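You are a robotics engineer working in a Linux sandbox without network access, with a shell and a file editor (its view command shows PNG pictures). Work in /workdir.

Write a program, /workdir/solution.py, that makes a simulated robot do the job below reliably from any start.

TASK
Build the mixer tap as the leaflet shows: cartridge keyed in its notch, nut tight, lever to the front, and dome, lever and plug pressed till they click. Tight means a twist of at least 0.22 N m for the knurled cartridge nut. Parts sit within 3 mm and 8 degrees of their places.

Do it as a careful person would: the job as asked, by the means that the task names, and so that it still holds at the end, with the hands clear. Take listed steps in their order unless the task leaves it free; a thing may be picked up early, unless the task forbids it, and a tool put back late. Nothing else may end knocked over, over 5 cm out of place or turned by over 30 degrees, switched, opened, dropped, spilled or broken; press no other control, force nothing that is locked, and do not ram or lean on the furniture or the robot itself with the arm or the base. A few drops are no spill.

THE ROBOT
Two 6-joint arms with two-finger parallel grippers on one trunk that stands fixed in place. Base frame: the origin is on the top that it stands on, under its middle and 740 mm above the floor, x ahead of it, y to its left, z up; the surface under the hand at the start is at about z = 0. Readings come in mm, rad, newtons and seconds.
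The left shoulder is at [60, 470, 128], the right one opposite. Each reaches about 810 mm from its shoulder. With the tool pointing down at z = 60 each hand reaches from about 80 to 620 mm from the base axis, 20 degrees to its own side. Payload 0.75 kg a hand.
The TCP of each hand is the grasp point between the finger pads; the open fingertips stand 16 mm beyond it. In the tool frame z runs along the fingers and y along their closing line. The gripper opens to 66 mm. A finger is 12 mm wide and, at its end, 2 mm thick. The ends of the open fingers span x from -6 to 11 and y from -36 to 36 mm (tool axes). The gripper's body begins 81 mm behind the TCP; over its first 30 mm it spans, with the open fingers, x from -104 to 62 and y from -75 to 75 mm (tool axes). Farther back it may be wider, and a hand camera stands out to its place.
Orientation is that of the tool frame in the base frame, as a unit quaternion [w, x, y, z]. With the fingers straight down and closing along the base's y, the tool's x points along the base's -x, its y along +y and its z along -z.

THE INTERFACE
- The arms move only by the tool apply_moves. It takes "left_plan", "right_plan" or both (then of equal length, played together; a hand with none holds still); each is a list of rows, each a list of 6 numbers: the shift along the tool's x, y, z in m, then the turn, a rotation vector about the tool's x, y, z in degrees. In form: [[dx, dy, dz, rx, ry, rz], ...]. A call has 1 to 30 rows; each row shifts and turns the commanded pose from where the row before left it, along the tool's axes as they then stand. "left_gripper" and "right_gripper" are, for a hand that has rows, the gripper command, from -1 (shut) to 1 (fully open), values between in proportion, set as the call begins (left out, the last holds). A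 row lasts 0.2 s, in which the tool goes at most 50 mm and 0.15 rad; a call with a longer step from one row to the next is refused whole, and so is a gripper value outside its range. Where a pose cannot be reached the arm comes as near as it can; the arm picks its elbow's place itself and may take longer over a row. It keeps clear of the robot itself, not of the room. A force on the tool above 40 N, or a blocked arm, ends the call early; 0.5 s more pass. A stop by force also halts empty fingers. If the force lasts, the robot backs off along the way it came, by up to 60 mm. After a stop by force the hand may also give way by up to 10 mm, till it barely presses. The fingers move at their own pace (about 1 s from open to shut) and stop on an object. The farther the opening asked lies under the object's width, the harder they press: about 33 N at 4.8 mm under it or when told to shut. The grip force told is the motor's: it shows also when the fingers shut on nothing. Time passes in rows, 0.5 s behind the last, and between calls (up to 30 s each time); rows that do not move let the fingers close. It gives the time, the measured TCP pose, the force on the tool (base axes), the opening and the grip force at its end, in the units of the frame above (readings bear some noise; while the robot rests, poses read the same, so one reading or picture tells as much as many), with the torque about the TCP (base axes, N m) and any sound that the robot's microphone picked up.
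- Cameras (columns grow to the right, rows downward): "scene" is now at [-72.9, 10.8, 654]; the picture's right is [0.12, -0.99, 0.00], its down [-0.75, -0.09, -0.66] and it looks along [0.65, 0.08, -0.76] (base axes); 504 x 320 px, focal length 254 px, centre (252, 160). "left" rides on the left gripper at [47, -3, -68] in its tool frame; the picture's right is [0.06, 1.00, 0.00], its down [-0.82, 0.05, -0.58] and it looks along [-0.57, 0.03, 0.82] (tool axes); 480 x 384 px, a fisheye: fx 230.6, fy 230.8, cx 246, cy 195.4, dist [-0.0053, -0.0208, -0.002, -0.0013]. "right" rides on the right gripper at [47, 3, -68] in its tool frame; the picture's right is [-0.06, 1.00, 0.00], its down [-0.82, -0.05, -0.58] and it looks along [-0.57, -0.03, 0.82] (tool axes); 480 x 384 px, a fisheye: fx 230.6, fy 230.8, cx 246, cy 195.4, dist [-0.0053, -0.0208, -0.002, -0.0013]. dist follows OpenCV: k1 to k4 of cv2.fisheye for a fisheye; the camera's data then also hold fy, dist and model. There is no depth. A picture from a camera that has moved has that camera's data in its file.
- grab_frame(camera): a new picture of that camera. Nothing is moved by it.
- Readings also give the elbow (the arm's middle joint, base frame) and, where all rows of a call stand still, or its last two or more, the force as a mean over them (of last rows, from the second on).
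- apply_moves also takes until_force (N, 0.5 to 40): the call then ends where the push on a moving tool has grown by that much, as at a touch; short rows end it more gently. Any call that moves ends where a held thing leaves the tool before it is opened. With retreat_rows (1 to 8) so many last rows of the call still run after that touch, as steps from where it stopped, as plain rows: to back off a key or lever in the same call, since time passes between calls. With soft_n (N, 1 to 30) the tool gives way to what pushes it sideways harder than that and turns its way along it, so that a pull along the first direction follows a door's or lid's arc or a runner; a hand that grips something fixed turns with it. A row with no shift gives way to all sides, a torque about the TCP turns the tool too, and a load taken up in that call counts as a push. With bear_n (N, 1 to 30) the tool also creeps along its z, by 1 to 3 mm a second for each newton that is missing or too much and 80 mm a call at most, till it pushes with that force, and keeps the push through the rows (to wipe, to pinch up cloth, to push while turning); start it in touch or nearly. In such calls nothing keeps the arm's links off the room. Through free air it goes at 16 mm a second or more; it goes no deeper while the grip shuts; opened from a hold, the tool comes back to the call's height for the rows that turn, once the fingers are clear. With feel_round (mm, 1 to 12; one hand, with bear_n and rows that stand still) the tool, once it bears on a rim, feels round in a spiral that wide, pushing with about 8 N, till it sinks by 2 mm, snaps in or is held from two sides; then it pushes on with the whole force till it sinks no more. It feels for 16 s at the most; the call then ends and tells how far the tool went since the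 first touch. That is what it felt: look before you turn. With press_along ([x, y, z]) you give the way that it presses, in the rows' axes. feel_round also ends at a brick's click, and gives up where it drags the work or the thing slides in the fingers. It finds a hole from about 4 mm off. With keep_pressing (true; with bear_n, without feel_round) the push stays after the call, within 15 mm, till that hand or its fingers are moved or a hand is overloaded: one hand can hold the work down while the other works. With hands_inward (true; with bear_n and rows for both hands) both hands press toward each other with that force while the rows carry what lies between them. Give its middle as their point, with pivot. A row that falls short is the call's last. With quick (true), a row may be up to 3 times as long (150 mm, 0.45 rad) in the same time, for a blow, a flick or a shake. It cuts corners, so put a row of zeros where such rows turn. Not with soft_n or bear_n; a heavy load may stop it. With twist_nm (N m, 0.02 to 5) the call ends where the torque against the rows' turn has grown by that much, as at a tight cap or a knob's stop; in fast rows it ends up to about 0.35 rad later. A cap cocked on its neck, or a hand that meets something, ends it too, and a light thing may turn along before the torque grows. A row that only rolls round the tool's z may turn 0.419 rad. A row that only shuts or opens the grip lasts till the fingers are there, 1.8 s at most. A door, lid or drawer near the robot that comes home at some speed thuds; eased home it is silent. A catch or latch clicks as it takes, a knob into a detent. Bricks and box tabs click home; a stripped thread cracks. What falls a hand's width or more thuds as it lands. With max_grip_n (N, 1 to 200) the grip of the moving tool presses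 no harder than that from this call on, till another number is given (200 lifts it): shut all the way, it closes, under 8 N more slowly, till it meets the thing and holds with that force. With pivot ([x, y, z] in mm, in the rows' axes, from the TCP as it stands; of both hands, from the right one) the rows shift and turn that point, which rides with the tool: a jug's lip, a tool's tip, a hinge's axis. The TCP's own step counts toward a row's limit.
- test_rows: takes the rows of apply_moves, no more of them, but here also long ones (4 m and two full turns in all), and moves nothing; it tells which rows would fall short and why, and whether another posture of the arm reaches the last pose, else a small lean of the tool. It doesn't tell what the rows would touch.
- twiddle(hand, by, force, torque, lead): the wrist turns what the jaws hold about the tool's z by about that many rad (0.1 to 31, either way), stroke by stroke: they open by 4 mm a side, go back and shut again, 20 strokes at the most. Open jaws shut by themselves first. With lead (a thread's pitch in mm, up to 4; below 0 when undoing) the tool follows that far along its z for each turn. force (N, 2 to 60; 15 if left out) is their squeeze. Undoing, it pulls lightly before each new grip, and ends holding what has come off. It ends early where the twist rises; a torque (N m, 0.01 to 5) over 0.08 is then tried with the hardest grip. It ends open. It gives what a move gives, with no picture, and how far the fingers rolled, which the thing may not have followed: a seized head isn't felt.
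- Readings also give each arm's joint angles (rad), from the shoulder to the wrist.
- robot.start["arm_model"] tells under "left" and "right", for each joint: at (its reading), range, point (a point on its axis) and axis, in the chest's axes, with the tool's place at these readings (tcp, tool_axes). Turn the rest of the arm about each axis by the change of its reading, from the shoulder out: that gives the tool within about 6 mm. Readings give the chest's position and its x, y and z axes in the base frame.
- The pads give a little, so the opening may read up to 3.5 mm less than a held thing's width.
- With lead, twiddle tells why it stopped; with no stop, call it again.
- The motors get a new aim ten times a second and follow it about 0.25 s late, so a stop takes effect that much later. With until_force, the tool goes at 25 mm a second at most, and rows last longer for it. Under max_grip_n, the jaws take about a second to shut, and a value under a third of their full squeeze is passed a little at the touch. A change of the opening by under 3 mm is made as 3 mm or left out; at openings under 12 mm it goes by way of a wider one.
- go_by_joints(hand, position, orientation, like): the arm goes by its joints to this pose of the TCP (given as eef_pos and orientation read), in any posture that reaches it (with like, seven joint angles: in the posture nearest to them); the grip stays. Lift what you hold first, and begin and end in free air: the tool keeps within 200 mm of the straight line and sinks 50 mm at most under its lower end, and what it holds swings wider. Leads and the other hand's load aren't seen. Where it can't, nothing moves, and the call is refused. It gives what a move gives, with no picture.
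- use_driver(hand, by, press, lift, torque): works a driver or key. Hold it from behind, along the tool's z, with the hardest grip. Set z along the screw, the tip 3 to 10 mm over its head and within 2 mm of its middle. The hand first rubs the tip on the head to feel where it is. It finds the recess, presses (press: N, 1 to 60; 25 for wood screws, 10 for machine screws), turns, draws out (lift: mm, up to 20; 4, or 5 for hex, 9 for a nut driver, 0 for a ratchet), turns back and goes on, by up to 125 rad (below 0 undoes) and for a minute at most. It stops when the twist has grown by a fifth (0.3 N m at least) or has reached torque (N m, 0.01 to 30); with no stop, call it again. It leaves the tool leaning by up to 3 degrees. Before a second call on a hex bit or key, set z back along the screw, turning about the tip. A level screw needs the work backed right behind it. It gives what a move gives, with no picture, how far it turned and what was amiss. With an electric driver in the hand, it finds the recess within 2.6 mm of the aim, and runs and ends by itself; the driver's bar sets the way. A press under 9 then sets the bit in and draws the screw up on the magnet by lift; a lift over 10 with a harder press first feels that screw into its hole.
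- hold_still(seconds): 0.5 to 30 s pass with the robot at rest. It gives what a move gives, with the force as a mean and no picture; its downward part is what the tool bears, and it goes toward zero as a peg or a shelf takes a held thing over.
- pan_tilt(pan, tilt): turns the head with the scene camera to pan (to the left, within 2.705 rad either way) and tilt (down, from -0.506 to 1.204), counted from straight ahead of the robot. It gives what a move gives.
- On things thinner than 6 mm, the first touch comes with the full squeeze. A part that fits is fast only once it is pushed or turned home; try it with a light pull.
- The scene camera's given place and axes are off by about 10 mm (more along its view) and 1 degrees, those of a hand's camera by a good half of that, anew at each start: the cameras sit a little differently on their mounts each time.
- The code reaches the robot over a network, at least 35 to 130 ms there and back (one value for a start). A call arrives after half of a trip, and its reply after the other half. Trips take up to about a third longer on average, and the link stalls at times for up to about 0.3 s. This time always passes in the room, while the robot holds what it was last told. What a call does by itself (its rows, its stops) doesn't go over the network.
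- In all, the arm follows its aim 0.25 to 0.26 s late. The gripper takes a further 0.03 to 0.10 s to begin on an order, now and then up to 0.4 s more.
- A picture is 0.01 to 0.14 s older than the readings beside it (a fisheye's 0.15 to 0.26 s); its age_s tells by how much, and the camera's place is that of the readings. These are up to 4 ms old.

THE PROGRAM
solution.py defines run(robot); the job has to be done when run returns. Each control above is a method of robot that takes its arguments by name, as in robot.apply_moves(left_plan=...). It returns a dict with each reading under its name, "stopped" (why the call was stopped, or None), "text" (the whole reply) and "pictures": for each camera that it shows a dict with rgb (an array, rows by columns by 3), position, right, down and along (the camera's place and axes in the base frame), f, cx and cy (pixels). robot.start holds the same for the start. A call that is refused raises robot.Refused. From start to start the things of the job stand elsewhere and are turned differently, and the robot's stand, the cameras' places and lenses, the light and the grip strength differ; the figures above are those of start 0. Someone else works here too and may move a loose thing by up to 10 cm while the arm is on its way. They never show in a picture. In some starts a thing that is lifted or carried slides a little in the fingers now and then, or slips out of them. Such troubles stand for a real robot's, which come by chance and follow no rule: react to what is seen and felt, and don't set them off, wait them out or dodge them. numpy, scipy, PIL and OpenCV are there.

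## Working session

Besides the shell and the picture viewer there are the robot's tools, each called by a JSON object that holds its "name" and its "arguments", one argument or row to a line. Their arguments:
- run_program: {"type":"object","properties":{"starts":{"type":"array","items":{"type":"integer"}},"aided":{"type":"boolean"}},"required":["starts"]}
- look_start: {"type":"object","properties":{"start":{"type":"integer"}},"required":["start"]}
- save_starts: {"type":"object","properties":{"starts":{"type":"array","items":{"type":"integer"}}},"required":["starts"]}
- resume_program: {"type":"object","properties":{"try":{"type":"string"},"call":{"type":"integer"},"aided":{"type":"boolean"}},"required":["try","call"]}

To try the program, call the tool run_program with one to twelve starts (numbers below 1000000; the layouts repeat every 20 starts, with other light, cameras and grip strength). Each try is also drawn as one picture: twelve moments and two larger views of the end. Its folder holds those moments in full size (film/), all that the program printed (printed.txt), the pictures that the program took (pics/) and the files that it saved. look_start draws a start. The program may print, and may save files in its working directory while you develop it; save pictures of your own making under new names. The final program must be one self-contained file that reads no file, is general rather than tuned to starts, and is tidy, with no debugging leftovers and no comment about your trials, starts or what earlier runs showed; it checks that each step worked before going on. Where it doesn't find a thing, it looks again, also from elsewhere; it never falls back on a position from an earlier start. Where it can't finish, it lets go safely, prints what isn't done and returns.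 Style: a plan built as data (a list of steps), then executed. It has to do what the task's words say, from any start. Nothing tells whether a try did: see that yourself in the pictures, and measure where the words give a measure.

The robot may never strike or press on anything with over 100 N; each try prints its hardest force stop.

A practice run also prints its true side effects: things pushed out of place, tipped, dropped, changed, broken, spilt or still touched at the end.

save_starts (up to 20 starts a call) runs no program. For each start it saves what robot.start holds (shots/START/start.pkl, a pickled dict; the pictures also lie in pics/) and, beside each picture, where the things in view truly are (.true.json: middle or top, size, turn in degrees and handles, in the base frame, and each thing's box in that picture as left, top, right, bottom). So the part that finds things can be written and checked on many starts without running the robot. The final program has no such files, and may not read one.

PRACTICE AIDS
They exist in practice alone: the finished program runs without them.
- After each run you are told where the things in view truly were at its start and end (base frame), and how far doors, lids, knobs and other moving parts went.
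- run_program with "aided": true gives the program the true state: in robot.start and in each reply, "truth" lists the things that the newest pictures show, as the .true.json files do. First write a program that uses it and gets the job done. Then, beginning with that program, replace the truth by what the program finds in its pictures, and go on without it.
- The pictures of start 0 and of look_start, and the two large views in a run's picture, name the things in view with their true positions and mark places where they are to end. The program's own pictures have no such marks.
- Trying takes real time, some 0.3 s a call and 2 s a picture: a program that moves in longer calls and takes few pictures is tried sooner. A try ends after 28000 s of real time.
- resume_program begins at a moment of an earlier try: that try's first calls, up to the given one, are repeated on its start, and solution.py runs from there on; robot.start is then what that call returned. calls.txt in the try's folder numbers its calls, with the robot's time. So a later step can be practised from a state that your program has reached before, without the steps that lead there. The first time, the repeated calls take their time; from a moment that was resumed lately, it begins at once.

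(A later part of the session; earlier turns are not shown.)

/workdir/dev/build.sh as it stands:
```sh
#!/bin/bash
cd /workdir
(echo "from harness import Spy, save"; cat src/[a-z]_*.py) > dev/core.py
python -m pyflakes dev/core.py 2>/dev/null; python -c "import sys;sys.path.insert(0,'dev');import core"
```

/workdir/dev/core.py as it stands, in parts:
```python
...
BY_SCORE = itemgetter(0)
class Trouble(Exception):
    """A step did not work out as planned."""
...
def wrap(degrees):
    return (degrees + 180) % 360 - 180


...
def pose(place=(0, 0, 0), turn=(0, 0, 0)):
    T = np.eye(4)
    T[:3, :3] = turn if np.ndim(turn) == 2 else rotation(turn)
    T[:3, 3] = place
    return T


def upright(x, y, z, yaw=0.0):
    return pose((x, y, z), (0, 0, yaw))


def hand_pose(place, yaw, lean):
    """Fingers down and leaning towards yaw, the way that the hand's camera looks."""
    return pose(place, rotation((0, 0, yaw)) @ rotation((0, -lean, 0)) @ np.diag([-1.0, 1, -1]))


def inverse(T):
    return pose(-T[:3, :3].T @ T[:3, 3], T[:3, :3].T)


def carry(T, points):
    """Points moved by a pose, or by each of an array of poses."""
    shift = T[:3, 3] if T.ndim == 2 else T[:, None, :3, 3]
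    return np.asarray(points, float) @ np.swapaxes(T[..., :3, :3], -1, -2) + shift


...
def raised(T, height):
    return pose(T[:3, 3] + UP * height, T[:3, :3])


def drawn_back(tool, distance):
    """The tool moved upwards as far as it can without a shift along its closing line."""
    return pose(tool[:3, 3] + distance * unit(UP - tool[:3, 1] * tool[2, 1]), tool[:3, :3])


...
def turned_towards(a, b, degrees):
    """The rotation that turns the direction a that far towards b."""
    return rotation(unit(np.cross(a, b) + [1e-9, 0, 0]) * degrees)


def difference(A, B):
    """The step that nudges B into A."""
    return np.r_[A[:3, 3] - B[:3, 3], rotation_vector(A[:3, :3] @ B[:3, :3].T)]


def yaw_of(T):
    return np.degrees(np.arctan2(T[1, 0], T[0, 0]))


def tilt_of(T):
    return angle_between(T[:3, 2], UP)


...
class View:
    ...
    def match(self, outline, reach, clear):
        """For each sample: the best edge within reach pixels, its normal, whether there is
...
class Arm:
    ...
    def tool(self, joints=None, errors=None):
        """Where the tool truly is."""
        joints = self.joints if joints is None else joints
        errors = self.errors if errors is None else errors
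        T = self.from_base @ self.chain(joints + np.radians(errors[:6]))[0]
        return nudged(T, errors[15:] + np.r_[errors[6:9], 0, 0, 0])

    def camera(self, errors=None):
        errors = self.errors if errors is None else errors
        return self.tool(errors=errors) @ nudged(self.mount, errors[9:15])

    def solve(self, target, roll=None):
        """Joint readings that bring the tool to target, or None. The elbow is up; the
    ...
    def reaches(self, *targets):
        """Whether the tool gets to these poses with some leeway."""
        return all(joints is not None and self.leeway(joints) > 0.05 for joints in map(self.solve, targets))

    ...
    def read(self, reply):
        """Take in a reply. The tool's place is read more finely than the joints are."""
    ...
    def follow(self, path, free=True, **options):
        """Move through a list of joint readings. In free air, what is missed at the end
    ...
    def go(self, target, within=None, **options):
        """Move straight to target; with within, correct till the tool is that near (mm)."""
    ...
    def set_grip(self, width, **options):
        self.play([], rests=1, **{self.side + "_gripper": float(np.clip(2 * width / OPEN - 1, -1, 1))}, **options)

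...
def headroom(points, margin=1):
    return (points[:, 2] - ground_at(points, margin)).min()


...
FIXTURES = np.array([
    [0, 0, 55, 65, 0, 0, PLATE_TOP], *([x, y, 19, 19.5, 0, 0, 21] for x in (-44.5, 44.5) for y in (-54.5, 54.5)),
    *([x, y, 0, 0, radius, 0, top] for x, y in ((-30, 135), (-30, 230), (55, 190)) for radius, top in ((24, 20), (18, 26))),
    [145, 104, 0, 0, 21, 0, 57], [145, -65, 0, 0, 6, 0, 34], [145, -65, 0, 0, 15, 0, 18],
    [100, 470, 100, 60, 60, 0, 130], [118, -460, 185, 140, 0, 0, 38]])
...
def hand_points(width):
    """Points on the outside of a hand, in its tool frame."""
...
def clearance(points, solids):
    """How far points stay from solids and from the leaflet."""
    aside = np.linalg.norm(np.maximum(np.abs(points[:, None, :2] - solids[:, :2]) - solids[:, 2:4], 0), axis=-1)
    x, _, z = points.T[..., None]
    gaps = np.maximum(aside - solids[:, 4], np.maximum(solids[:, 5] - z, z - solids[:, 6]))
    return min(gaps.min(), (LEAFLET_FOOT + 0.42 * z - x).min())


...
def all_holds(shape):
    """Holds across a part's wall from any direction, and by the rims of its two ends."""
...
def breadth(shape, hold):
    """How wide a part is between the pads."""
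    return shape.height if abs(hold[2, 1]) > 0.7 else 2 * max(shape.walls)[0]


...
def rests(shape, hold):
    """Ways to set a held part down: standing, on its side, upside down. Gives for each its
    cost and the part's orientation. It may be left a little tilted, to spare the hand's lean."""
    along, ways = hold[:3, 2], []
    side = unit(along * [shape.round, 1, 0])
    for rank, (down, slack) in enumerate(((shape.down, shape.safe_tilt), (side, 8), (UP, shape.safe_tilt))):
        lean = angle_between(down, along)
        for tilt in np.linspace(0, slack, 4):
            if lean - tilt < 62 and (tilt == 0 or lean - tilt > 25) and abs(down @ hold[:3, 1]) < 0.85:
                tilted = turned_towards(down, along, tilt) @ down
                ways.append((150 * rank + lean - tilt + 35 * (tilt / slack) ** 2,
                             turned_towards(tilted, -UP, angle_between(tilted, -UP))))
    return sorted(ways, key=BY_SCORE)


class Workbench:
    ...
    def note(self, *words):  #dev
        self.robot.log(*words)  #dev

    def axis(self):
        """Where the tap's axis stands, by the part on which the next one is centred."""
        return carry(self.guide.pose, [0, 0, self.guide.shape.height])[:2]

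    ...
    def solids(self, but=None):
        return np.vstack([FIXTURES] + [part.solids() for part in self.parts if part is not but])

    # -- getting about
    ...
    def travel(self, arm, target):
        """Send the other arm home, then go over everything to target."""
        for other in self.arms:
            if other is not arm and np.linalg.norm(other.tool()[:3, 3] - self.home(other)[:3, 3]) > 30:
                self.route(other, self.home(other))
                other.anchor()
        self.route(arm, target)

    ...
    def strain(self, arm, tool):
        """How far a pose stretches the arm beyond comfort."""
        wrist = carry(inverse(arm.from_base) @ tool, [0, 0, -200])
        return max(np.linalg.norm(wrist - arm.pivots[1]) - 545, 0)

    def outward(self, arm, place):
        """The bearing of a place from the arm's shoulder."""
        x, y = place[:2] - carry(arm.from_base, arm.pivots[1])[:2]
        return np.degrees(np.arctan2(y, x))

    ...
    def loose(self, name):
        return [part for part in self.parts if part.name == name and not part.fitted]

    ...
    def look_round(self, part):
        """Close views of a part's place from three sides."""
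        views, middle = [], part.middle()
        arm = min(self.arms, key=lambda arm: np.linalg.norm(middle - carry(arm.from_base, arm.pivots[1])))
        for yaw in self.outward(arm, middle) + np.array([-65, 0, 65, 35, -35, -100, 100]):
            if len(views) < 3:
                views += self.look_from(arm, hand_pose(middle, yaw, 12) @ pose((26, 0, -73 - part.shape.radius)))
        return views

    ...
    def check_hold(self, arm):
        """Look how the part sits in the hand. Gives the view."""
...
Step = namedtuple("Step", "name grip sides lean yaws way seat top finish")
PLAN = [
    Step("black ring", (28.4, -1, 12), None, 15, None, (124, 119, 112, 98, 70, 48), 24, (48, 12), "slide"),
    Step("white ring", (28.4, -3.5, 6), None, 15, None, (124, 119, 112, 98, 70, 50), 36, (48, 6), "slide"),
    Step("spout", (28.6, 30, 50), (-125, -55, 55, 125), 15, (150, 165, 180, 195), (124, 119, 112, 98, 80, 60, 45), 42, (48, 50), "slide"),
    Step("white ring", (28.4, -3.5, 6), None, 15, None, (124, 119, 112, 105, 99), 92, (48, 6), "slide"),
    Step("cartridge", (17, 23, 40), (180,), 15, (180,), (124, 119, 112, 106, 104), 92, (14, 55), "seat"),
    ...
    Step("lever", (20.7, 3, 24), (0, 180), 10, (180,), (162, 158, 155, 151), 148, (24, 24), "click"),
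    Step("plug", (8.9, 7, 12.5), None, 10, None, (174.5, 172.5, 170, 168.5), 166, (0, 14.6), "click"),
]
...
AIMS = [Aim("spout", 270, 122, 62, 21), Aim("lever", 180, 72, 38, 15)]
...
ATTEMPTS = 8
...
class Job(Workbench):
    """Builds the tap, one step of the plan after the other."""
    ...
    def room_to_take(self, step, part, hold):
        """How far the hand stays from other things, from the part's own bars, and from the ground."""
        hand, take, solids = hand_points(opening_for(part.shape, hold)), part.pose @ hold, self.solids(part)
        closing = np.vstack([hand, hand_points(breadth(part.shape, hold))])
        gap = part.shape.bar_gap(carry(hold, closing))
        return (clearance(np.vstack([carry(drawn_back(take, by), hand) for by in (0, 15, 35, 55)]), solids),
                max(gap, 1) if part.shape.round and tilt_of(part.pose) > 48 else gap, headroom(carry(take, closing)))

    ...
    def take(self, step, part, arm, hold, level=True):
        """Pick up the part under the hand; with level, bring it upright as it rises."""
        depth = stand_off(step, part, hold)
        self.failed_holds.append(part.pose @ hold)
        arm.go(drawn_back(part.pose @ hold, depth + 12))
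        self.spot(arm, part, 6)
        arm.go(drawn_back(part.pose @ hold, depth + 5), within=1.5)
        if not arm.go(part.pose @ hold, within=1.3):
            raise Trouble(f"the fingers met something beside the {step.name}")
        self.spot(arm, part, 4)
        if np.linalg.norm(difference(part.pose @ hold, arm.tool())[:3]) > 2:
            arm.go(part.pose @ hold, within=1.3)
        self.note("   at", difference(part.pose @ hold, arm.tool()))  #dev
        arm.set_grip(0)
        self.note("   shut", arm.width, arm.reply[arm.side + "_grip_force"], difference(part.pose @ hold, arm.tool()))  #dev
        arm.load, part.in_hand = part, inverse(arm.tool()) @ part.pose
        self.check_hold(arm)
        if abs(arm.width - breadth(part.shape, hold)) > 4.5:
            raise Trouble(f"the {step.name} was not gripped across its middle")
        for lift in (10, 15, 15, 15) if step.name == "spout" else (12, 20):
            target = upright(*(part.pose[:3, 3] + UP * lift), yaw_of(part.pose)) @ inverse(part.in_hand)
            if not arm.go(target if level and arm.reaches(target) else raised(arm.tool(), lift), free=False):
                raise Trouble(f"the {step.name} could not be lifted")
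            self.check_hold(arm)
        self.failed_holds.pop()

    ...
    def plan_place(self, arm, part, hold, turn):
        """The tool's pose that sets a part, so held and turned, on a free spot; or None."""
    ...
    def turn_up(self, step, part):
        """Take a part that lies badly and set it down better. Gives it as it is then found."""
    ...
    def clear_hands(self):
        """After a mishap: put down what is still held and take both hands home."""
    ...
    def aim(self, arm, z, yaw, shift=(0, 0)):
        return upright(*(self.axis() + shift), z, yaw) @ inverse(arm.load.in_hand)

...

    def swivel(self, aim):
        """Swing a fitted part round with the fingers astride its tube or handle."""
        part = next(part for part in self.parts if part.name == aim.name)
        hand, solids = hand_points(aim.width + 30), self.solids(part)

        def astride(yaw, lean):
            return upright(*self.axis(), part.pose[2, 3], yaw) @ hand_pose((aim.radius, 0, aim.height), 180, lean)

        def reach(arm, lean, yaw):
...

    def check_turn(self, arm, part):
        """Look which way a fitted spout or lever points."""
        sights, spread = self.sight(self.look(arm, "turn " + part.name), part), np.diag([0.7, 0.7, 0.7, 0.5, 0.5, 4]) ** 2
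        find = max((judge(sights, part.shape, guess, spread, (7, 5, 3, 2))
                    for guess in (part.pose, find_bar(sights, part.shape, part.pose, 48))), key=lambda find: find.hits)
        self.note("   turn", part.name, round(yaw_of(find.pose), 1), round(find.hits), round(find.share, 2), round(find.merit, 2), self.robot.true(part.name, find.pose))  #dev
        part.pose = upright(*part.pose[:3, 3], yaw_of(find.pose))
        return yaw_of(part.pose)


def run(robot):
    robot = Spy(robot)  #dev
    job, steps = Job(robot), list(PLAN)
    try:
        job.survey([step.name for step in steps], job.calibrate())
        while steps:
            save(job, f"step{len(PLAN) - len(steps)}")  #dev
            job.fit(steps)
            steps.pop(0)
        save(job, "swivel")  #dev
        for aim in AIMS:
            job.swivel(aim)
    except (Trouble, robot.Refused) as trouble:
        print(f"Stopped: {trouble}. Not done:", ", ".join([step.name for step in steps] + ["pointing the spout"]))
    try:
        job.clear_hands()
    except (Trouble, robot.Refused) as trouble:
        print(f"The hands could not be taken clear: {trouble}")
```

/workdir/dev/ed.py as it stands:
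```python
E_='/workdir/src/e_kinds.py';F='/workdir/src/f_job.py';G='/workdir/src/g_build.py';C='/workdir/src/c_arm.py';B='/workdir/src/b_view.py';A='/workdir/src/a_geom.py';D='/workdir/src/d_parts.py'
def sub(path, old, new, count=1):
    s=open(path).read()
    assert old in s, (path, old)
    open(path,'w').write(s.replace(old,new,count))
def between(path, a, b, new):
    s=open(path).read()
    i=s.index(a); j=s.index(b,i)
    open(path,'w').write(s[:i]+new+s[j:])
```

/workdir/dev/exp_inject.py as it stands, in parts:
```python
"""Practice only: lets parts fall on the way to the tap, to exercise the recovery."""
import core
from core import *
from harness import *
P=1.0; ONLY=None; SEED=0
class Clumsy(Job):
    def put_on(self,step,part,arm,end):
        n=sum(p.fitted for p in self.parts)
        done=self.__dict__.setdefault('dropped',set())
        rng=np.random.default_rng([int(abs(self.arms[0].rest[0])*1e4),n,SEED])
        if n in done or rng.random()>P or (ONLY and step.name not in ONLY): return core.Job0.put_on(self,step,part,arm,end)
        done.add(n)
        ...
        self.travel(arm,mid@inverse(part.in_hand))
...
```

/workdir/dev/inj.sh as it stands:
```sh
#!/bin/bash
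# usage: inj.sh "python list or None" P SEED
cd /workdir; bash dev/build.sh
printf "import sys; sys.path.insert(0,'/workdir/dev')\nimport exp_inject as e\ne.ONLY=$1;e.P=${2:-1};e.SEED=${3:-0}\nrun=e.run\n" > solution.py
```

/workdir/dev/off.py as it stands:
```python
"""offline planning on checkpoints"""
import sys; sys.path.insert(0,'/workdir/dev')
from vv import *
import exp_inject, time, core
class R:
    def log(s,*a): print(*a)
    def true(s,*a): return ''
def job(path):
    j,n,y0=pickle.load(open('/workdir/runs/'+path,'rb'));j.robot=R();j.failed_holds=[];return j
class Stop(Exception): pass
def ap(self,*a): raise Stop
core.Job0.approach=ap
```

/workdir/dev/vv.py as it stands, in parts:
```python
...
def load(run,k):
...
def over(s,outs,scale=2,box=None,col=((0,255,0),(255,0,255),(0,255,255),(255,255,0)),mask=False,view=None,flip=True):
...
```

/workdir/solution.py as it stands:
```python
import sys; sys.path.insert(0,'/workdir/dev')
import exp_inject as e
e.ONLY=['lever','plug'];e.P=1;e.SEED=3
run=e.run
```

View /tmp/a.png

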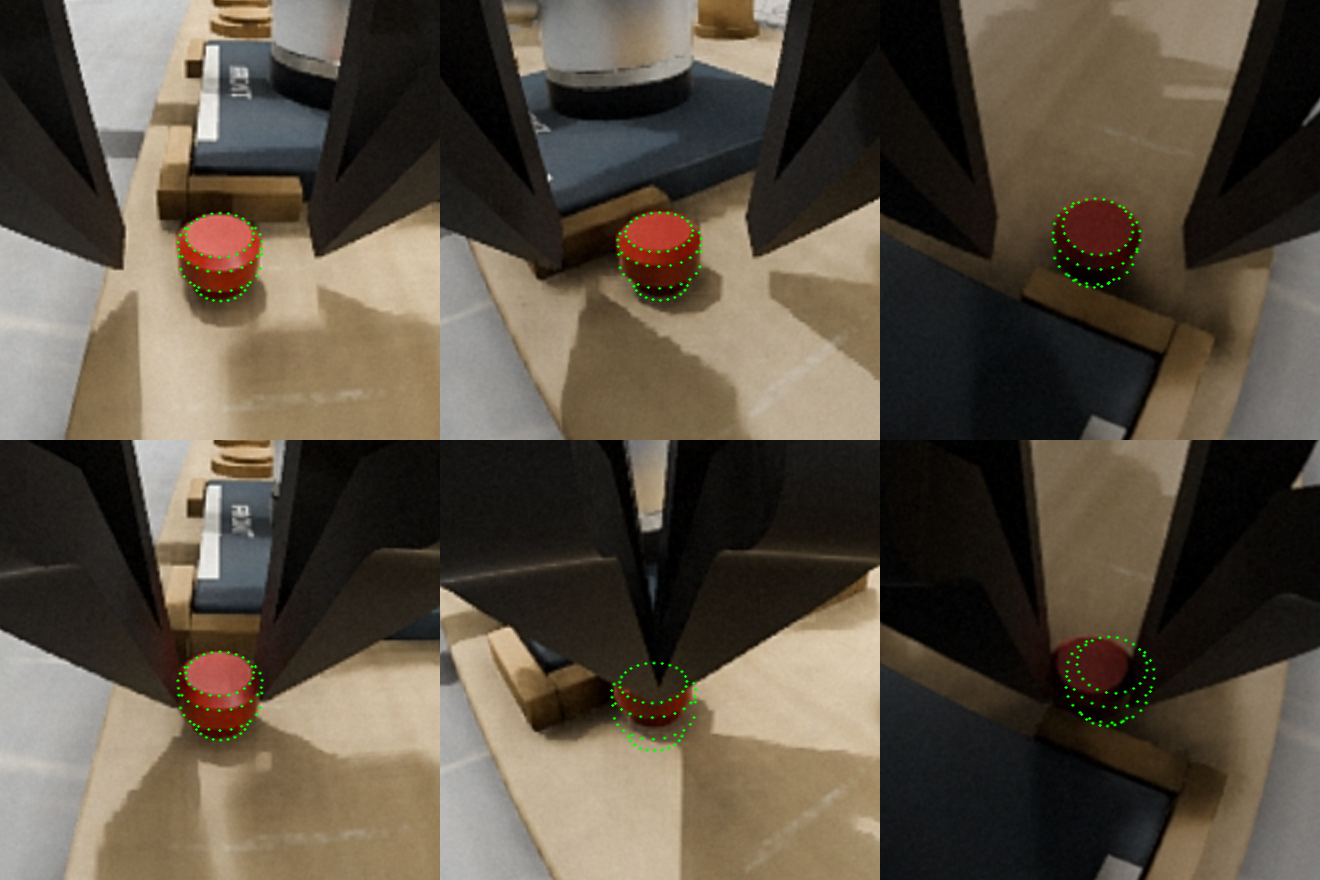

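```bash
cd /workdir; awk '/turn up plug/{f=1} f' runs/046_start64/log.txt | grep -v "lead\|survey" | cut -c1-220 | head -24; grep -n "look .*spot plug\|look .*hold plug" runs/046_start64/log.txt | cut -c1-100
```

```text
[562 831s] turn up plug right cost 167 tilt 92 lean 18 room [9.67  inf 4.18]
[563 843s] route right [ -92.3  -402.61   72.47] room 46 top 106
[566 849s] look 157 spot plug (16, 0.54) [ 0.54  0.04  0.04  0.04 -0.04 -0.07]
[566 849s]    spot [ -81.53 -392.81    9.54] [-0.24  0.44 -0.24  0.21 -0.02  0.67] 34 0.53 0.51 | ERR [0.3 0.2 0.2] tilt 90
[568 850s] look 158 spot plug (19, 0.61) [ 0.13  0.07  0.02  0.   -0.   -0.01]
[568 850s]    spot [ -81.27 -392.6     9.34] [ 0.26  0.2  -0.21  0.14  0.01 -0.31] 33 0.53 0.5 | ERR [ 0.5  0.4 -0. ] tilt 90
[579 876s] look 159 spot plug (19, 0.62) [ 0.09  0.12  0.04  0.01  0.   -0.01]
[579 876s]    spot [ -81.25 -392.56    9.12] [ 0.03  0.04 -0.22 -0.01  0.01 -0.36] 35 0.56 0.53 | ERR [ 0.5  0.5 -0.2] tilt 90
[584 890s]    at [ -0.36  -0.39 -95.11   0.03   0.24   0.51]
[585 891s]    shut 0.0 22.0 [ -0.42   0.04 -94.9    0.23   0.28   0.53]
[586 891s] look 160 hold plug False [-0. -0. -0. -0.  0.  0.]
[586 891s]    hold 0.0 [-3.47 -0.14  8.67 -0.01 -6.   -0.12] 21 0.69 0.63 tilt 92.8 | ERR [-0.   1.  -9.5] tilt 90
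[586 891s] TROUBLE plug the plug is not in the hand as it should be
[590 897s] route left [-40. 330. 260.] room 116 top 262
[593 900s] route right [ -40. -330.  260.] room 204 top 260
[596 908s] route right [ -40. -330.  260.] room 243 top 355
[599 912s] route left [-10. 190. 220.] room 114 top 260
[602 916s] route left [110. 190. 200.] room 102 top 219
[605 919s] route left [ 80. 230. 200.] room 86 top 203
[608 923s] route left [ 70.  90. 200.] room 43 top 200
[610 925s] route left [-20.  70. 210.] room 23 top 210
[613 929s] route left [-40. 330. 260.] room 58 top 260
[615 933s] route right [ -10. -190.  220.] room 117 top 261
[618 937s] route right [ 110. -190.  200.] room 102 top 222
451:[460 659s] look 123 spot plug (34, 0.88) [-0.31  0.45 -0.37 -0.06  0.06  0.07]
454:[462 661s] look 124 spot plug (32, 0.94) [-0.05 -0.08  0.05 -0.02  0.01  0.01]
456:[465 663s] look 125 spot plug (30, 0.91) [-0.04 -0.15  0.09  0.01  0.01 -0.  ]
460:[467 664s] look 126 hold plug (20, 0.98) [ 0.   -0.05  0.03  0.    0.    0.  ]
462:[469 666s] look 127 hold plug (20, 0.95) [-0.02 -0.09  0.01 -0.    0.    0.  ]
464:[471 667s] look 128 hold plug (23, 0.97) [ 0.02  0.02  0.02  0.   -0.    0.  ]
538:[566 849s] look 157 spot plug (16, 0.54) [ 0.54  0.04  0.04  0.04 -0.04 -0.07]
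540:[568 850s] look 158 spot plug (19, 0.61) [ 0.13  0.07  0.02  0.   -0.   -0.01]
542:[579 876s] look 159 spot plug (19, 0.62) [ 0.09  0.12  0.04  0.01  0.   -0.01]
546:[586 891s] look 160 hold plug False [-0. -0. -0. -0.  0.  0.]
611:[676 1039s] look 186 spot plug (17, 0.72) [ 0.23  0.16  0.23  0.06 -0.01 -0.02]
613:[678 1041s] look 187 spot plug (16, 0.87) [ 0.05  0.09  0.15  0.01  0.01 -0.  ]
615:[689 1059s] look 188 spot plug (16, 0.86) [-0.17  0.07 -0.04 -0.01  0.    0.01]
619:[696 1070s] look 189 hold plug (15, 0.89) [ 0.1   0.02  0.07  0.01  0.   -0.01]
684:[784 1213s] look 215 spot plug (23, 0.73) [ 0.97  0.11 -0.1   0.02 -0.02 -0.07]
686:[786 1214s] look 216 spot plug (21, 0.84) [-0.13  0.01  0.03  0.01 -0.01  0.02]
688:[797 1231s] look 217 spot plug (18, 0.78) [-0.16 -0.    0.06  0.01 -0.01  0.02]
```

```bash
cd /workdir; python - <<'E'
import re
t=open('runs/046_start64/replies.txt').read().split('\n#')
for b in t:
    m=re.match(r'(\d+) ',b)
    if m and 563<=int(m.group(1))<=572:
        L=b.split('\n');print(L[0][:420])
        for l in L[1:]:
            if l.startswith(('right_eef','right_joint','right_elbow','right_ft','time')) or not l.startswith(('left','right','chest','head')): print('    ',l[:300])
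E
```

```text
563 apply_moves {'right_plan': [[0.0, 0.0, 0.0, 0.0, 0.0, 0.0]], 'right_gripper': 0.09090909090909083} 
      time_s: 843.1
     right_eef_pos: [186.1, -477.1, 107.3]
     right_ft_force: [-1.2, 1.0, 1.9]
     right_joint angles: [-0.401, -0.714, 0.0, 2.595, 0.22, 1.344, -1.806]
     right_elbow: [-79.0, -410.9, 394.0]
564 apply_moves {'right_plan': [[-0.0036, 0.0012, -0.007, 0.7972, 1.4584, -6.9386], [-0.0035, 0.0011, -0.0072, 0.7742, 1.4848, -6.8671], [-0.0034, 0.0009, -0.0074, 0.7541, 1.5117, -6.7909], [-0.0021, 0.0003, 0.0007, 0.4244, 1.3174, -6.7177], [-0.002, -0.0001, 0.0006, 0.4138, 1.3101, -6.7216], [-0.002, -0.0004, 0.0005, 0.4055, 1.3074, -6.723], [-0.0019, -0.0008, 0.0004, 0.399, 1.3097, -6.7222], [-0.0017, -0.0011, 0.00
      time_s: 847.0
     right_eef_pos: [185.6, -443.6, 131.0]
     right_ft_force: [1.7, 0.4, 3.7]
     right_joint angles: [0.298, -1.033, 0.0, 2.637, -0.061, 1.257, -2.78]
     right_elbow: [-157.3, -536.9, 332.9]
565 apply_moves {'right_plan': [[0.0069, -0.0014, -0.0213, -0.2042, -0.6373, 0.1805], [-0.0038, 0.0006, 0.0114, -0.0601, -0.1155, 0.0325], [-0.0046, 0.0007, 0.0143, -0.0774, -0.1447, 0.0414], [-0.0046, 0.0007, 0.0143, -0.0788, -0.1457, 0.0415], [-0.0046, 0.0007, 0.0143, -0.0807, -0.147, 0.0415], [0.0, 0.0, 0.0, 0.0, 0.0, 0.0]]} 
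      time_s: 848.6
     right_eef_pos: [185.6, -443.0, 114.7]
     right_ft_force: [-2.0, 0.5, 4.4]
     right_joint angles: [0.305, -1.026, 0.0, 2.691, -0.065, 1.197, -2.768]
     right_elbow: [-155.1, -538.0, 333.8]
567 apply_moves {'right_plan': [[0.0071, -0.0015, -0.0188, 0.1165, 0.2476, 0.036], [0.0053, -0.001, -0.0196, 0.1547, 0.2338, 0.0183], [-0.0047, 0.0006, 0.0136, 0.0111, -0.1339, -0.0916], [-0.0056, 0.001, 0.0171, -0.0585, -0.1405, -0.1593], [-0.0057, 0.0007, 0.0171, 0.0107, -0.1711, -0.1214], [-0.0057, 0.0007, 0.0171, 0.0068, -0.1742, -0.121], [0.0, 0.0, 0.0, 0.0, 0.0, 0.0]]} 
      time_s: 850.4
     right_eef_pos: [184.7, -442.8, 115.0]
     right_ft_force: [-0.3, -0.5, 3.8]
     right_joint angles: [0.307, -1.026, 0.0, 2.688, -0.063, 1.206, -2.768]
     right_elbow: [-155.1, -537.9, 334.9]
569 apply_moves {'right_plan': [[0.0094, -0.0019, -0.0204, -0.0384, 0.1577, 0.0661], [0.0068, -0.0011, -0.022, 0.0223, 0.1345, 0.0571], [0.0041, -0.0003, -0.0232, 0.0799, 0.1131, 0.0401], [-0.0048, 0.0006, 0.0152, 0.02, -0.0617, -0.0198], [-0.0059, 0.0008, 0.019, 0.0202, -0.0779, -0.0243], [-0.0059, 0.0008, 0.019, 0.0164, -0.0808, -0.0239], [-0.006, 0.0008, 0.019, 0.0105, -0.0847, -0.0235], [0.0, 0.0, 0.0, 0.0, 0.0, 
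      time_s: 852.5
     right_eef_pos: [183.6, -441.9, 114.0]
     right_ft_force: [3.2, -0.5, 3.8]
     right_joint angles: [0.333, -1.025, 0.0, 2.69, -0.075, 1.21, -2.737]
     right_elbow: [-152.9, -544.1, 334.9]
570 apply_moves {'right_plan': [[0.0103, -0.0024, -0.0219, -0.0662, 0.0832, 0.0555], [0.0072, -0.0014, -0.024, 0.0166, 0.0505, 0.0446], [0.0037, -0.0004, -0.0256, 0.0947, 0.0202, 0.021], [-0.0045, 0.0008, 0.0151, 0.0741, -0.0194, -0.0151], [-0.0054, 0.0013, 0.0189, 0.0027, 0.0092, -0.0726], [-0.0054, 0.0015, 0.0189, -0.0411, 0.0223, 0.0259], [-0.0056, 0.0012, 0.0188, 0.0534, -0.0223, 0.0992], [0.0, 0.0, 0.0, 0.0, 0.0
      time_s: 854.8
     right_eef_pos: [183.8, -442.5, 115.1]
     right_ft_force: [2.3, 0.3, 3.3]
     right_joint angles: [0.307, -1.028, 0.0, 2.688, -0.059, 1.21, -2.768]
     right_elbow: [-155.0, -537.9, 333.8]
571 apply_moves {'right_plan': [[0.0106, -0.0024, -0.0222, -0.0655, 0.0965, 0.016], [0.0074, -0.0014, -0.0243, 0.0155, 0.0656, 0.0021], [0.0039, -0.0003, -0.026, 0.0914, 0.0376, -0.0244], [-0.0047, 0.0008, 0.0152, -0.0071, -0.0277, -0.0395], [-0.0057, 0.0009, 0.0191, -0.014, -0.0353, -0.0482], [-0.0058, 0.0009, 0.0191, -0.018, -0.0381, -0.0478], [-0.0058, 0.001, 0.019, -0.0244, -0.042, -0.0473], [0.0, 0.0, 0.0, 0.0, 
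      time_s: 857.2
     right_eef_pos: [184.5, -441.6, 115.1]
     right_ft_force: [1.1, 0.3, 3.3]
     right_joint angles: [0.318, -1.025, 0.0, 2.688, -0.065, 1.206, -2.758]
     right_elbow: [-153.9, -540.0, 334.9]
572 apply_moves {'right_plan': [[0.0108, -0.0022, -0.0221, -0.0917, 0.1198, 0.1006], [0.0076, -0.0012, -0.0242, -0.0092, 0.0874, 0.0896], [0.0041, -0.0002, -0.0259, 0.0686, 0.0578, 0.0658], [-0.0048, 0.0009, 0.0152, 0.0019, -0.0577, -0.0017], [-0.0059, 0.0012, 0.019, -0.0223, -0.0649, -0.0146], [-0.0059, 0.0011, 0.019, -0.0053, -0.0761, -0.0032], [-0.006, 0.0011, 0.019, -0.0113, -0.0801, -0.0027], [0.0, 0.0, 0.0, 0.0
      time_s: 859.4
     right_eef_pos: [183.7, -442.8, 116.4]
     right_ft_force: [2.4, 2.6, 2.8]
     right_joint angles: [0.305, -1.028, 0.0, 2.684, -0.061, 1.215, -2.763]
     right_elbow: [-155.9, -537.9, 334.1]
```

```bash
cd /workdir; python - <<'E'
import re,glob,numpy as np,pickle
out=[]
for f in sorted(glob.glob('runs/04[1-6]*/replies.txt')+glob.glob('runs/03[6-9]*/replies.txt')):
    J=np.array([[float(x) for x in m.split(',')] for m in re.findall(r'_joint angles: \[([^\]]*)\]',open(f).read())])
    if len(J): out.append((f[5:16],J[:,3].max(),(J[:,3]>2.6).sum(),J.min(0),J.max(0)))
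for o in sorted(out,key=lambda o:-o[1])[:12]: print(*o[:3])
print(np.min([o[3] for o in out],0),np.max([o[4] for o in out],0))
s=pickle.load(open('shots/0/start.pkl','rb'));print(s['arm_model']['right'])
E
```

```text
046_start64 2.793 68
039_start33 2.557 0
045_start53 2.557 0
038_start13 2.548 0
045_start52 2.534 0
041_start47 2.456 0
039_start27 2.45 0
037_start0/ 2.447 0
037_start12 2.447 0
038_start10 2.447 0
039_start37 2.447 0
045_start54 2.445 0
[-0.403 -1.089  0.     0.241 -1.449  0.291 -2.946] [1.866 1.045 0.    2.793 1.344 2.211 2.95 ]
{'at': [0.8868, 0.22707, 0.0, 1.0657, -0.00105, 1.85947, 0.88558], 'range': [[-3.05433, 3.05433], [-1.81514, 1.22173], [0.0, 0.0], [0.03491, 3.10669], [-3.05433, 3.05433], [-1.8326, 2.19911], [-3.05433, 3.05433]], 'point': [[60.0, -470.0, -48.0], [60.0, -470.0, 0.0], [60.0, -470.0, 0.0], [139.4, -372.7, 278.9], [260.9, -223.6, 333.8], [321.7, -149.1, 361.3], [321.0, -150.0, 256.5]], 'axis': [[0.0, 0.0, 1.0], [-0.775, 0.6319, 0.0], [0.0, 0.0, 0.0], [-0.775, 0.6319, 0.0], [0.6077, 0.7453, 0.2745], [-0.7749, 0.6321, -0.001], [-0.0059, -0.0088, -0.9999]], 'slides': [False, False, False, False, False, False, False], 'tcp': [320.5, -150.8, 161.5], 'tool_axes': [[-1.0, -0.0001, 0.0051], [-0.0001, 1.0, -0.0088], [-0.0051, -0.0088, -0.9999]]}
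```

```bash
cd /workdir; awk '/turn up lever/{f=1} f' runs/046_start66/log.txt | grep -v "lead\|survey\| look \|route" | cut -c1-200 | sed -n 18,36p; cat > /tmp/t.py <<'E'
import sys; sys.path.insert(0,'/workdir/dev')
from off import *
j=job('046_start66/ck_found1_2.pkl')
p=j.loose('lever')[0]
step=PLAN[7]
def ap(self,step,part,arm,hold):
    print('hold',hold,[ (round(c),round(tilt_of(pose(turn=t))),round(180-tilt_of(pose(turn=t)@hold)),self.plan_place(arm,part,hold,t) is not None) for c,t in rests(part.shape,hold)], part.shape.safe_tilt)
    raise Stop
core.Job0.approach=ap
try: j.turn_up(step,p)
except Stop: pass
E
python /tmp/t.py
```

```text
[545 859s]    shut 42.1 33.1 [-0.82 -0.73 -1.58 -0.53  0.02  0.08]
[546 859s]    hold 42.1 [ 3.83  0.64 -1.67 -1.16 20.38  7.81] 38 0.55 0.52 tilt 94.2 | ERR [ 0.4 -0.7 -4. ] tilt 93 dyaw 111
[548 861s]    hold 42.1 [ 0.08  0.07 -0.15 -0.26  0.21  0.92] 43 0.63 0.61 tilt 94.4 | ERR [ 0.6 -0.8 -3.7] tilt 93 dyaw 111
[550 862s]    hold 42.1 [ 0.01  0.11 -0.05 -0.35  0.01  0.11] 41 0.61 0.58 tilt 94.3 | ERR [-0.1 -1.  -3.3] tilt 93 dyaw 111
[550 862s]    put down lever [ -19.65 -155.97   32.8 ] tilt 90 lean 15
[553 866s]    hold 42.1 [ 0.03 -0.07  0.05 -0.39 -0.04 -0.03] 39 0.56 0.54 tilt 90.1 | ERR [-0.5 -0.7 -2.9] tilt 89 dyaw -76
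[566 888s]    study lever 3 [ -30.95 -152.71   33.19] tilt 89 [ 0.58 89.36  0.58 89.5   0.45 91.59  0.43 91.13  0.21 97.71] | ERR [ 0.4 -1.   0.3] tilt 89 dyaw 87
[566 888s] turn up lever right cost 105 tilt 89 lean 15 room [28.92  0.24  9.76]
[570 907s]    spot [ -26.05 -163.83   32.58] [-5.78 -5.77 -0.48  3.35  5.28  1.61] 35 0.56 0.54 | ERR [-5.2 -7.4  1.5] tilt 89 dyaw 88
[572 908s]    spot [ -29.46 -168.12   33.16] [-3.42 -4.29  0.58  3.25  4.7   2.11] 29 0.48 0.46 | ERR [ -8.1 -12.6   3.3] tilt 89 dyaw 89
[575 912s]    spot [ -32.24 -162.32   33.67] [-2.78  5.8   0.51  3.42  3.63  4.9 ] 34 0.37 0.36 | ERR [-7.8 -8.3  4.3] tilt 90 dyaw 93
[576 913s]    at [ 0.21  0.06 -0.25 -0.18  0.03  0.43]
[577 915s]    shut 42.5 32.9 [-0.34 -0.65 -2.39 -0.83  0.1   0.38]
[578 915s]    hold 42.5 [ 5.21  0.3   0.93 -0.64 19.33  7.89] 32 0.43 0.42 tilt 92.2 | ERR [ 1.5 -1.5 -4.9] tilt 92 dyaw 106
[580 917s]    hold 42.5 [-0.21  0.95 -0.56 -0.15  1.12  2.78] 45 0.62 0.59 tilt 93.3 | ERR [-0.  -0.2 -4.8] tilt 92 dyaw 104
[582 918s]    hold 42.5 [ 0.07  0.03 -0.1  -0.3   0.1   0.13] 44 0.6 0.57 tilt 93.3 | ERR [ 0.2 -0.9 -4.4] tilt 92 dyaw 104
[582 918s]    put down lever [ -19.65 -155.97   32.8 ] tilt 90 lean 16
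[585 922s]    hold 42.5 [ 0.01  0.05 -0.13 -0.36 -0.15  0.05] 38 0.52 0.5 tilt 90.0 | ERR [-1.  -1.  -2.6] tilt 89 dyaw -78
[599 945s]    study lever 3 [ -31.63 -153.57   33.12] tilt 89 [  0.57  89.32   0.57  89.33   0.44  91.19   0.43  91.57   0.21 103.6 ] | ERR [ 0.1 -1.1  0.1] tilt 90 dyaw 87
turn up lever right cost 110 tilt 85 lean 15 room [15.71  0.24  5.54]
hold [[-0.07  0.97  0.25 -2.02]
 [ 0.25  0.26 -0.93  7.55]
 [-0.97 -0.   -0.26 10.26]
 [ 0.    0.    0.    1.  ]] [(75, 15, 60, True), (87, 23, 52, True), (171, 90, 21, True)] 23.083317819007874
```

```bash
cd /workdir; cat > /tmp/e.py <<'E'
import sys; sys.path.insert(0,'/workdir/dev')
from ed import *
sub(G,'Step("plug", (8.9, 7, 12.5)','Step("plug", (8.9, 5.5, 12)')
sub(G,'''        if not arm.go(part.pose @ hold, within=1.3):
            raise''','''        if not arm.go(part.pose @ hold, within=1.3) or np.linalg.norm((part.pose @ hold - arm.tool())[:3, 3]) > 5:
            raise''')
sub(G,'''        arm.load, part.in_hand = part, inverse(arm.tool()) @ part.pose
        self.check_hold(arm)
''','''        arm.load, part.in_hand = part, inverse(arm.tool()) @ part.pose
        part.in_hand[1, 3] -= (part.in_hand @ hold)[1, 3]  # the fingers centre it between them
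        self.check_hold(arm)
''')
sub(F,'''        return np.vstack([FIXTURES] + [part.solids() for part in self.parts if part is not but])
''','''        shoulders = [[*arm.shoulder()[:2], 0, 0, 70, 0, 190] for arm in self.arms]
        return np.vstack([FIXTURES, shoulders] + [part.solids() for part in self.parts if part is not but])
''')
sub(F,'''        x, y = place[:2] - carry(arm.from_base, arm.pivots[1])[:2]''','''        x, y = place[:2] - arm.shoulder()[:2]''')
sub(F,'''np.linalg.norm(middle - carry(arm.from_base, arm.pivots[1]))''','''np.linalg.norm(middle - arm.shoulder())''')
sub(C,'''    def camera(self, errors=None):''','''    def shoulder(self):
        return carry(self.from_base, self.pivots[1])

    def camera(self, errors=None):''')
sub(F,'''            if lean - tilt < 62 and (tilt == 0 or lean - tilt > 25) and abs(down @ hold[:3, 1]) < 0.85:
                tilted = turned_towards(down, along, tilt) @ down
                ways.append((150 * rank + lean - tilt + 35 * (tilt / slack) ** 2,
''','''            if lean - tilt < 68 and (tilt == 0 or lean - tilt > 25) and abs(down @ hold[:3, 1]) < 0.85:
                tilted = turned_towards(down, along, tilt) @ down
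                ways.append((180 * rank + np.interp(lean - tilt, [0, 45, 68], [0, 45, 115]) + 35 * (tilt / slack) ** 2,
''')
between(G,'    def swivel(self, aim):','    def check_turn','''    def sweep_round(self, aim, part):
        """One go at swinging a fitted part round, with the fingers astride its tube or handle.
        Tells whether it then points the right way."""
        hand, solids, expected = hand_points(aim.width + 30), self.solids(part), yaw_of(part.pose) % 360

        def astride(yaw, lean):
            return upright(*self.axis(), part.pose[2, 3], yaw) @ hand_pose((aim.radius, 0, aim.height), 180, lean)

        def reach(arm, lean, yaw):
            """How far the arm can take the part from yaw on; far off if it can't begin."""
            reached = np.inf
            for end in np.r_[np.arange(yaw, aim.yaw, 5 if yaw < aim.yaw else -5), aim.yaw]:
                joints = arm.solve(astride(end, lean))
                if joints is None or joints[4] < 0.55 or arm.solve(raised(astride(end, lean), 55)) is None \\
                        or clearance(carry(astride(end, lean), hand), solids) < 8:
                    break
                reached = end
            return reached

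        cost, arm, lean = min([(abs(reach(arm, lean, expected) - aim.yaw) + 0.2 * abs(lean - 15)
                                + 0.1 * self.strain(arm, astride(expected, lean)), arm, lean)
                               for arm, lean in product(self.arms, range(0, 36, 5))], key=BY_SCORE)
        if cost == np.inf:
            raise Trouble(f"the {aim.name} points out of reach")
        self.note("swivel", part.name, arm.side, lean, expected, reach(arm, lean, expected))  #dev
        arm.set_grip(aim.width + 30)
        self.travel(arm, raised(astride(expected, lean), 55))
        yaw = self.check_turn(arm, part)
        end = reach(arm, lean, yaw)
        if abs(yaw - aim.yaw) > 3 and abs(yaw - expected) < 8 and end < np.inf:
            arm.go(astride(yaw, lean))
            arm.set_grip(aim.width + 9)
            turns = np.linspace(yaw, end, int(abs(end - yaw) / 4) + 2)[1:]
            path = [arm.solve(astride(turn, lean), arm.joints[5]) for turn in turns]
            arm.follow([joints for joints in path if joints is not None], free=False)
            arm.go(astride(end, lean), free=False)
            arm.set_grip(aim.width + 2)
            self.note("   swept", arm.force, arm.width, difference(arm.tool(), astride(end, lean)))  #dev
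            arm.set_grip(aim.width + 30)
            part.pose = upright(*part.pose[:3, 3], end)
            arm.go(raised(arm.tool(), 50))
            yaw = self.check_turn(arm, part)
        return abs(yaw - aim.yaw) <= 3

    def swivel(self, aim):
        """Turn a fitted part till it points the right way."""
        part = next(part for part in self.parts if part.name == aim.name)
        for _ in range(ATTEMPTS):
            try:
                if self.sweep_round(aim, part):
                    return
            except (Trouble, self.robot.Refused) as trouble:
                print(f"{aim.name}: {trouble}")
                self.note("TROUBLE", aim.name, trouble)  #dev
                self.clear_hands()
        raise Trouble(f"the {aim.name} does not point the right way")

''')
sub(G,'''        part.pose = upright(*part.pose[:3, 3], yaw_of(find.pose))
        return yaw_of(part.pose)
''','''        part.pose = upright(*part.pose[:3, 3], yaw_of(find.pose))
        return yaw_of(part.pose) % 360
''')
sub(G,'''    job, steps = Job(robot), list(PLAN)
''','''    job, steps, aims = Job(robot), list(PLAN), list(AIMS)
''')
sub(G,'''        for aim in AIMS:
            job.swivel(aim)
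    except (Trouble, robot.Refused) as trouble:
        print(f"Stopped: {trouble}. Not done:", ", ".join([step.name for step in steps] + ["pointing the spout"]))
''','''        while aims:
            job.swivel(aims[0])
            aims.pop(0)
    except (Trouble, robot.Refused) as trouble:
        undone = [f"fitting the {step.name}" for step in steps] + [f"pointing the {aim.name}" for aim in aims]
        print(f"Stopped: {trouble}. Not done: {', '.join(undone)}.")
''')
E
python /tmp/e.py; bash dev/build.sh; cat > /tmp/t.py <<'E'
import sys; sys.path.insert(0,'/workdir/dev')
from off import *
def ap(self,step,part,arm,hold):
    print('   rests',[ (round(c),round(tilt_of(pose(turn=t))),round(180-tilt_of(pose(turn=t)@hold)),self.plan_place(arm,part,hold,t) is not None) for c,t in rests(part.shape,hold)], 'yaw',round(yaw_of(part.pose@hold)))
    raise Stop
core.Job0.approach=ap
for ck,st in (('046_start66/ck_found1_2.pkl',7),('046_start64/ck_found1_1.pkl',8),('046_start68/ck_found1_2.pkl',7)):
    j=job(ck);step=PLAN[st];p=j.loose(step.name)[0]
    try: j.turn_up(step,p)
    except Stop: pass
    except Trouble as e: print(e)
# swivel reach for every lever yaw
for r in ('046_start63','046_start64','045_start52'):
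    j=job(r+'/ck_swivel.pkl')
    class S(Exception): pass
    def sg(*a,**k): raise S
    for a in j.arms: a.set_grip=sg
    print(r,j.arms[0].from_base[:3,3])
    sp=[p for p in j.parts if p.name=='spout'][0];sp.pose=upright(*sp.pose[:3,3],270)
    p=[p for p in j.parts if p.name=='lever'][0]
    for yaw in range(120,250,15):
        p.pose=upright(*p.pose[:3,3],yaw)
        try: j.sweep_round(AIMS[1],p)
        except S: pass
        except Trouble as e: print(yaw,e)
E
python /tmp/t.py
```

```text
turn up lever right cost 135 tilt 85 lean 15 room [15.71  0.24  5.54]
   rests [(101, 23, 52, True), (105, 15, 60, True), (117, 8, 67, False), (201, 90, 21, True)] yaw 141
there is no way to take the plug
turn up lever right cost 292 tilt 173 lean 52 room [4.53 0.93 7.19]
   rests [(222, 90, 42, True), (223, 92, 39, True), (232, 95, 37, True), (249, 97, 34, True), (415, 165, 40, True), (416, 172, 47, True), (427, 157, 32, True), (435, 180, 55, True)] yaw -62
046_start63 [-274.29   -6.31    0.  ]
swivel lever left 15 119.99999999999999 180.0
swivel lever left 15 135.0 180.0
swivel lever left 15 150.0 180.0
swivel lever left 15 165.0 180.0
swivel lever left 15 180.0 180.0
swivel lever right 15 194.99999999999997 180.0
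swivel lever right 15 210.00000000000003 180.0
swivel lever right 15 225.0 180.0
swivel lever right 15 240.0 180.0Traceback (most recent call last):
  File "/tmp/t.py", line 14, in <module>
    j=job(r+'/ck_swivel.pkl')
  File "/workdir/dev/off.py", line 9, in job
    j,n,y0=pickle.load(open('/workdir/runs/'+path,'rb'));j.robot=R();j.failed_holds=[];return j
                       ~~~~^^^^^^^^^^^^^^^^^^^^^^^^^^^^
FileNotFoundError: [Errno 2] No such file or directory: '/workdir/runs/046_start64/ck_swivel.pkl'
```

```bash
cd /workdir; cat > /tmp/t.py <<'E'
import sys; sys.path.insert(0,'/workdir/dev')
from off import *
import collections
j=job('046_start64/ck_found1_1.pkl');step=PLAN[8];p=j.loose('plug')[0]
print(p.pose,j.arms[1].shoulder())
arm=j.arms[1];c=collections.Counter();rows=[]
for hold in all_holds(p.shape):
    take=p.pose@hold
    if tilt_of(take)>122:
        short = np.clip(1 - headroom(carry(take, hand_points(breadth(p.shape, hold)))), 0, 3)
        hold = inverse(p.pose) @ drawn_back(take, short);take=p.pose@hold
        if not arm.reaches(take, drawn_back(take, 60)): c['reach']+=1;continue
        room,gap,above=j.room_to_take(step,p,hold)
        sh=clearance(carry(take,hand_points(40)),np.array([[*arm.shoulder()[:2],0,0,70,0,190]]))
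        if above>0.2: rows.append((round(room),round(sh),round(above,1),round(180-tilt_of(take)),round(wrap(yaw_of(take)+180)),round(take[2,1],2),[round(c) for c,_ in rests(p.shape,hold)][:1],arm.solve(take).round(2)))
print(c,len(rows))
for r in sorted(rows,key=lambda r:-r[0])[:14]: print(r)
s=load('046_start64',157);cv2.imwrite('/tmp/a.png',np.hstack([over(s,[],1),over(load('046_start64',155),[],1)]))
E
python /tmp/t.py
```

```text
[[   0.84   -0.55   -0.04  -81.29]
 [  -0.05   -0.02   -1.   -393.25]
 [   0.54    0.84   -0.04    9.79]
 [   0.      0.      0.      1.  ]] [-232.67 -434.99  128.  ]
Counter({'reach': 186}) 105
(0, 5, np.float64(0.6), 38, -93, np.float64(-0.03), [56], array([-0.62, -0.14,  2.73,  0.6 ,  1.1 ,  0.58]))
(0, 4, np.float64(0.9), 28, -93, np.float64(-0.03), [78], array([-0.46, -0.28,  2.75,  0.52,  1.01,  0.81]))
(0, 5, np.float64(1.9), 18, -93, np.float64(-0.03), [106], array([-0.25, -0.38,  2.76,  0.38,  0.94,  1.12]))
(0, 5, np.float64(3.2), 8, -92, np.float64(-0.03), [137], array([-0.01, -0.43,  2.76,  0.18,  0.9 ,  1.49]))
(0, 6, np.float64(4.0), 3, -92, np.float64(-0.03), [185], array([ 0.23, -0.42,  2.74, -0.04,  0.91,  1.87]))
(0, 11, np.float64(2.9), 13, -91, np.float64(-0.03), [195], array([ 0.44, -0.35,  2.7 , -0.22,  0.97,  2.2 ]))
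(0, 17, np.float64(2.1), 23, -91, np.float64(-0.03), [205], array([ 0.61, -0.24,  2.66, -0.34,  1.06,  2.44]))
(0, 26, np.float64(1.4), 33, -91, np.float64(-0.03), [215], array([ 0.74, -0.11,  2.61, -0.41,  1.15,  2.62]))
(0, 35, np.float64(1.0), 43, -90, np.float64(-0.03), [225], array([ 0.84,  0.04,  2.56, -0.45,  1.25,  2.75]))
(0, 45, np.float64(0.7), 53, -89, np.float64(-0.03), [251], array([ 0.9 ,  0.18,  2.5 , -0.48,  1.35,  2.84]))
(0, 32, np.float64(0.6), 33, 89, np.float64(0.03), [215], array([ 0.76, -0.08,  2.6 , -0.4 ,  1.14, -0.5 ]))
(0, 23, np.float64(1.4), 23, 89, np.float64(0.03), [205], array([ 0.64, -0.21,  2.65, -0.33,  1.05, -0.67]))
(0, 15, np.float64(2.5), 13, 89, np.float64(0.03), [195], array([ 0.48, -0.33,  2.7 , -0.21,  0.96, -0.91]))
(0, 9, np.float64(3.9), 3, 88, np.float64(0.03), [185], array([ 0.27, -0.41,  2.73, -0.04,  0.91, -1.23]))
```

View /tmp/a.png

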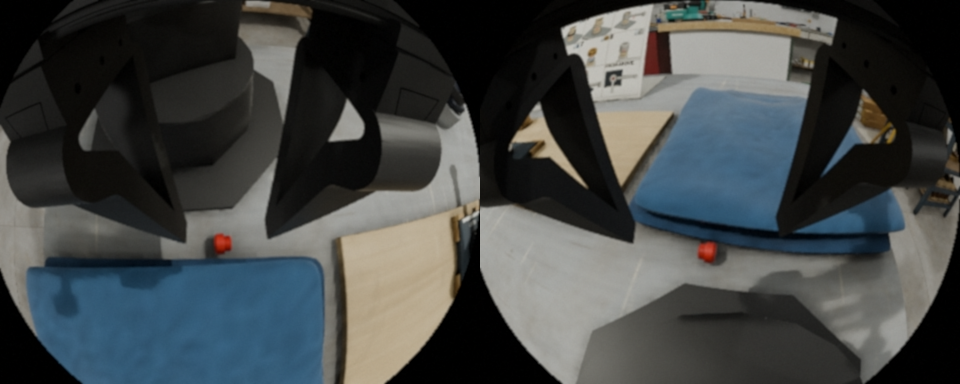

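```bash
cd /workdir; bash dev/inj.sh "['cartridge','nut','dome']" 0.75 1; cat solution.py
```

```text
import sys; sys.path.insert(0,'/workdir/dev')
import exp_inject as e
e.ONLY=['cartridge','nut','dome'];e.P=0.75;e.SEED=1
run=e.run
```

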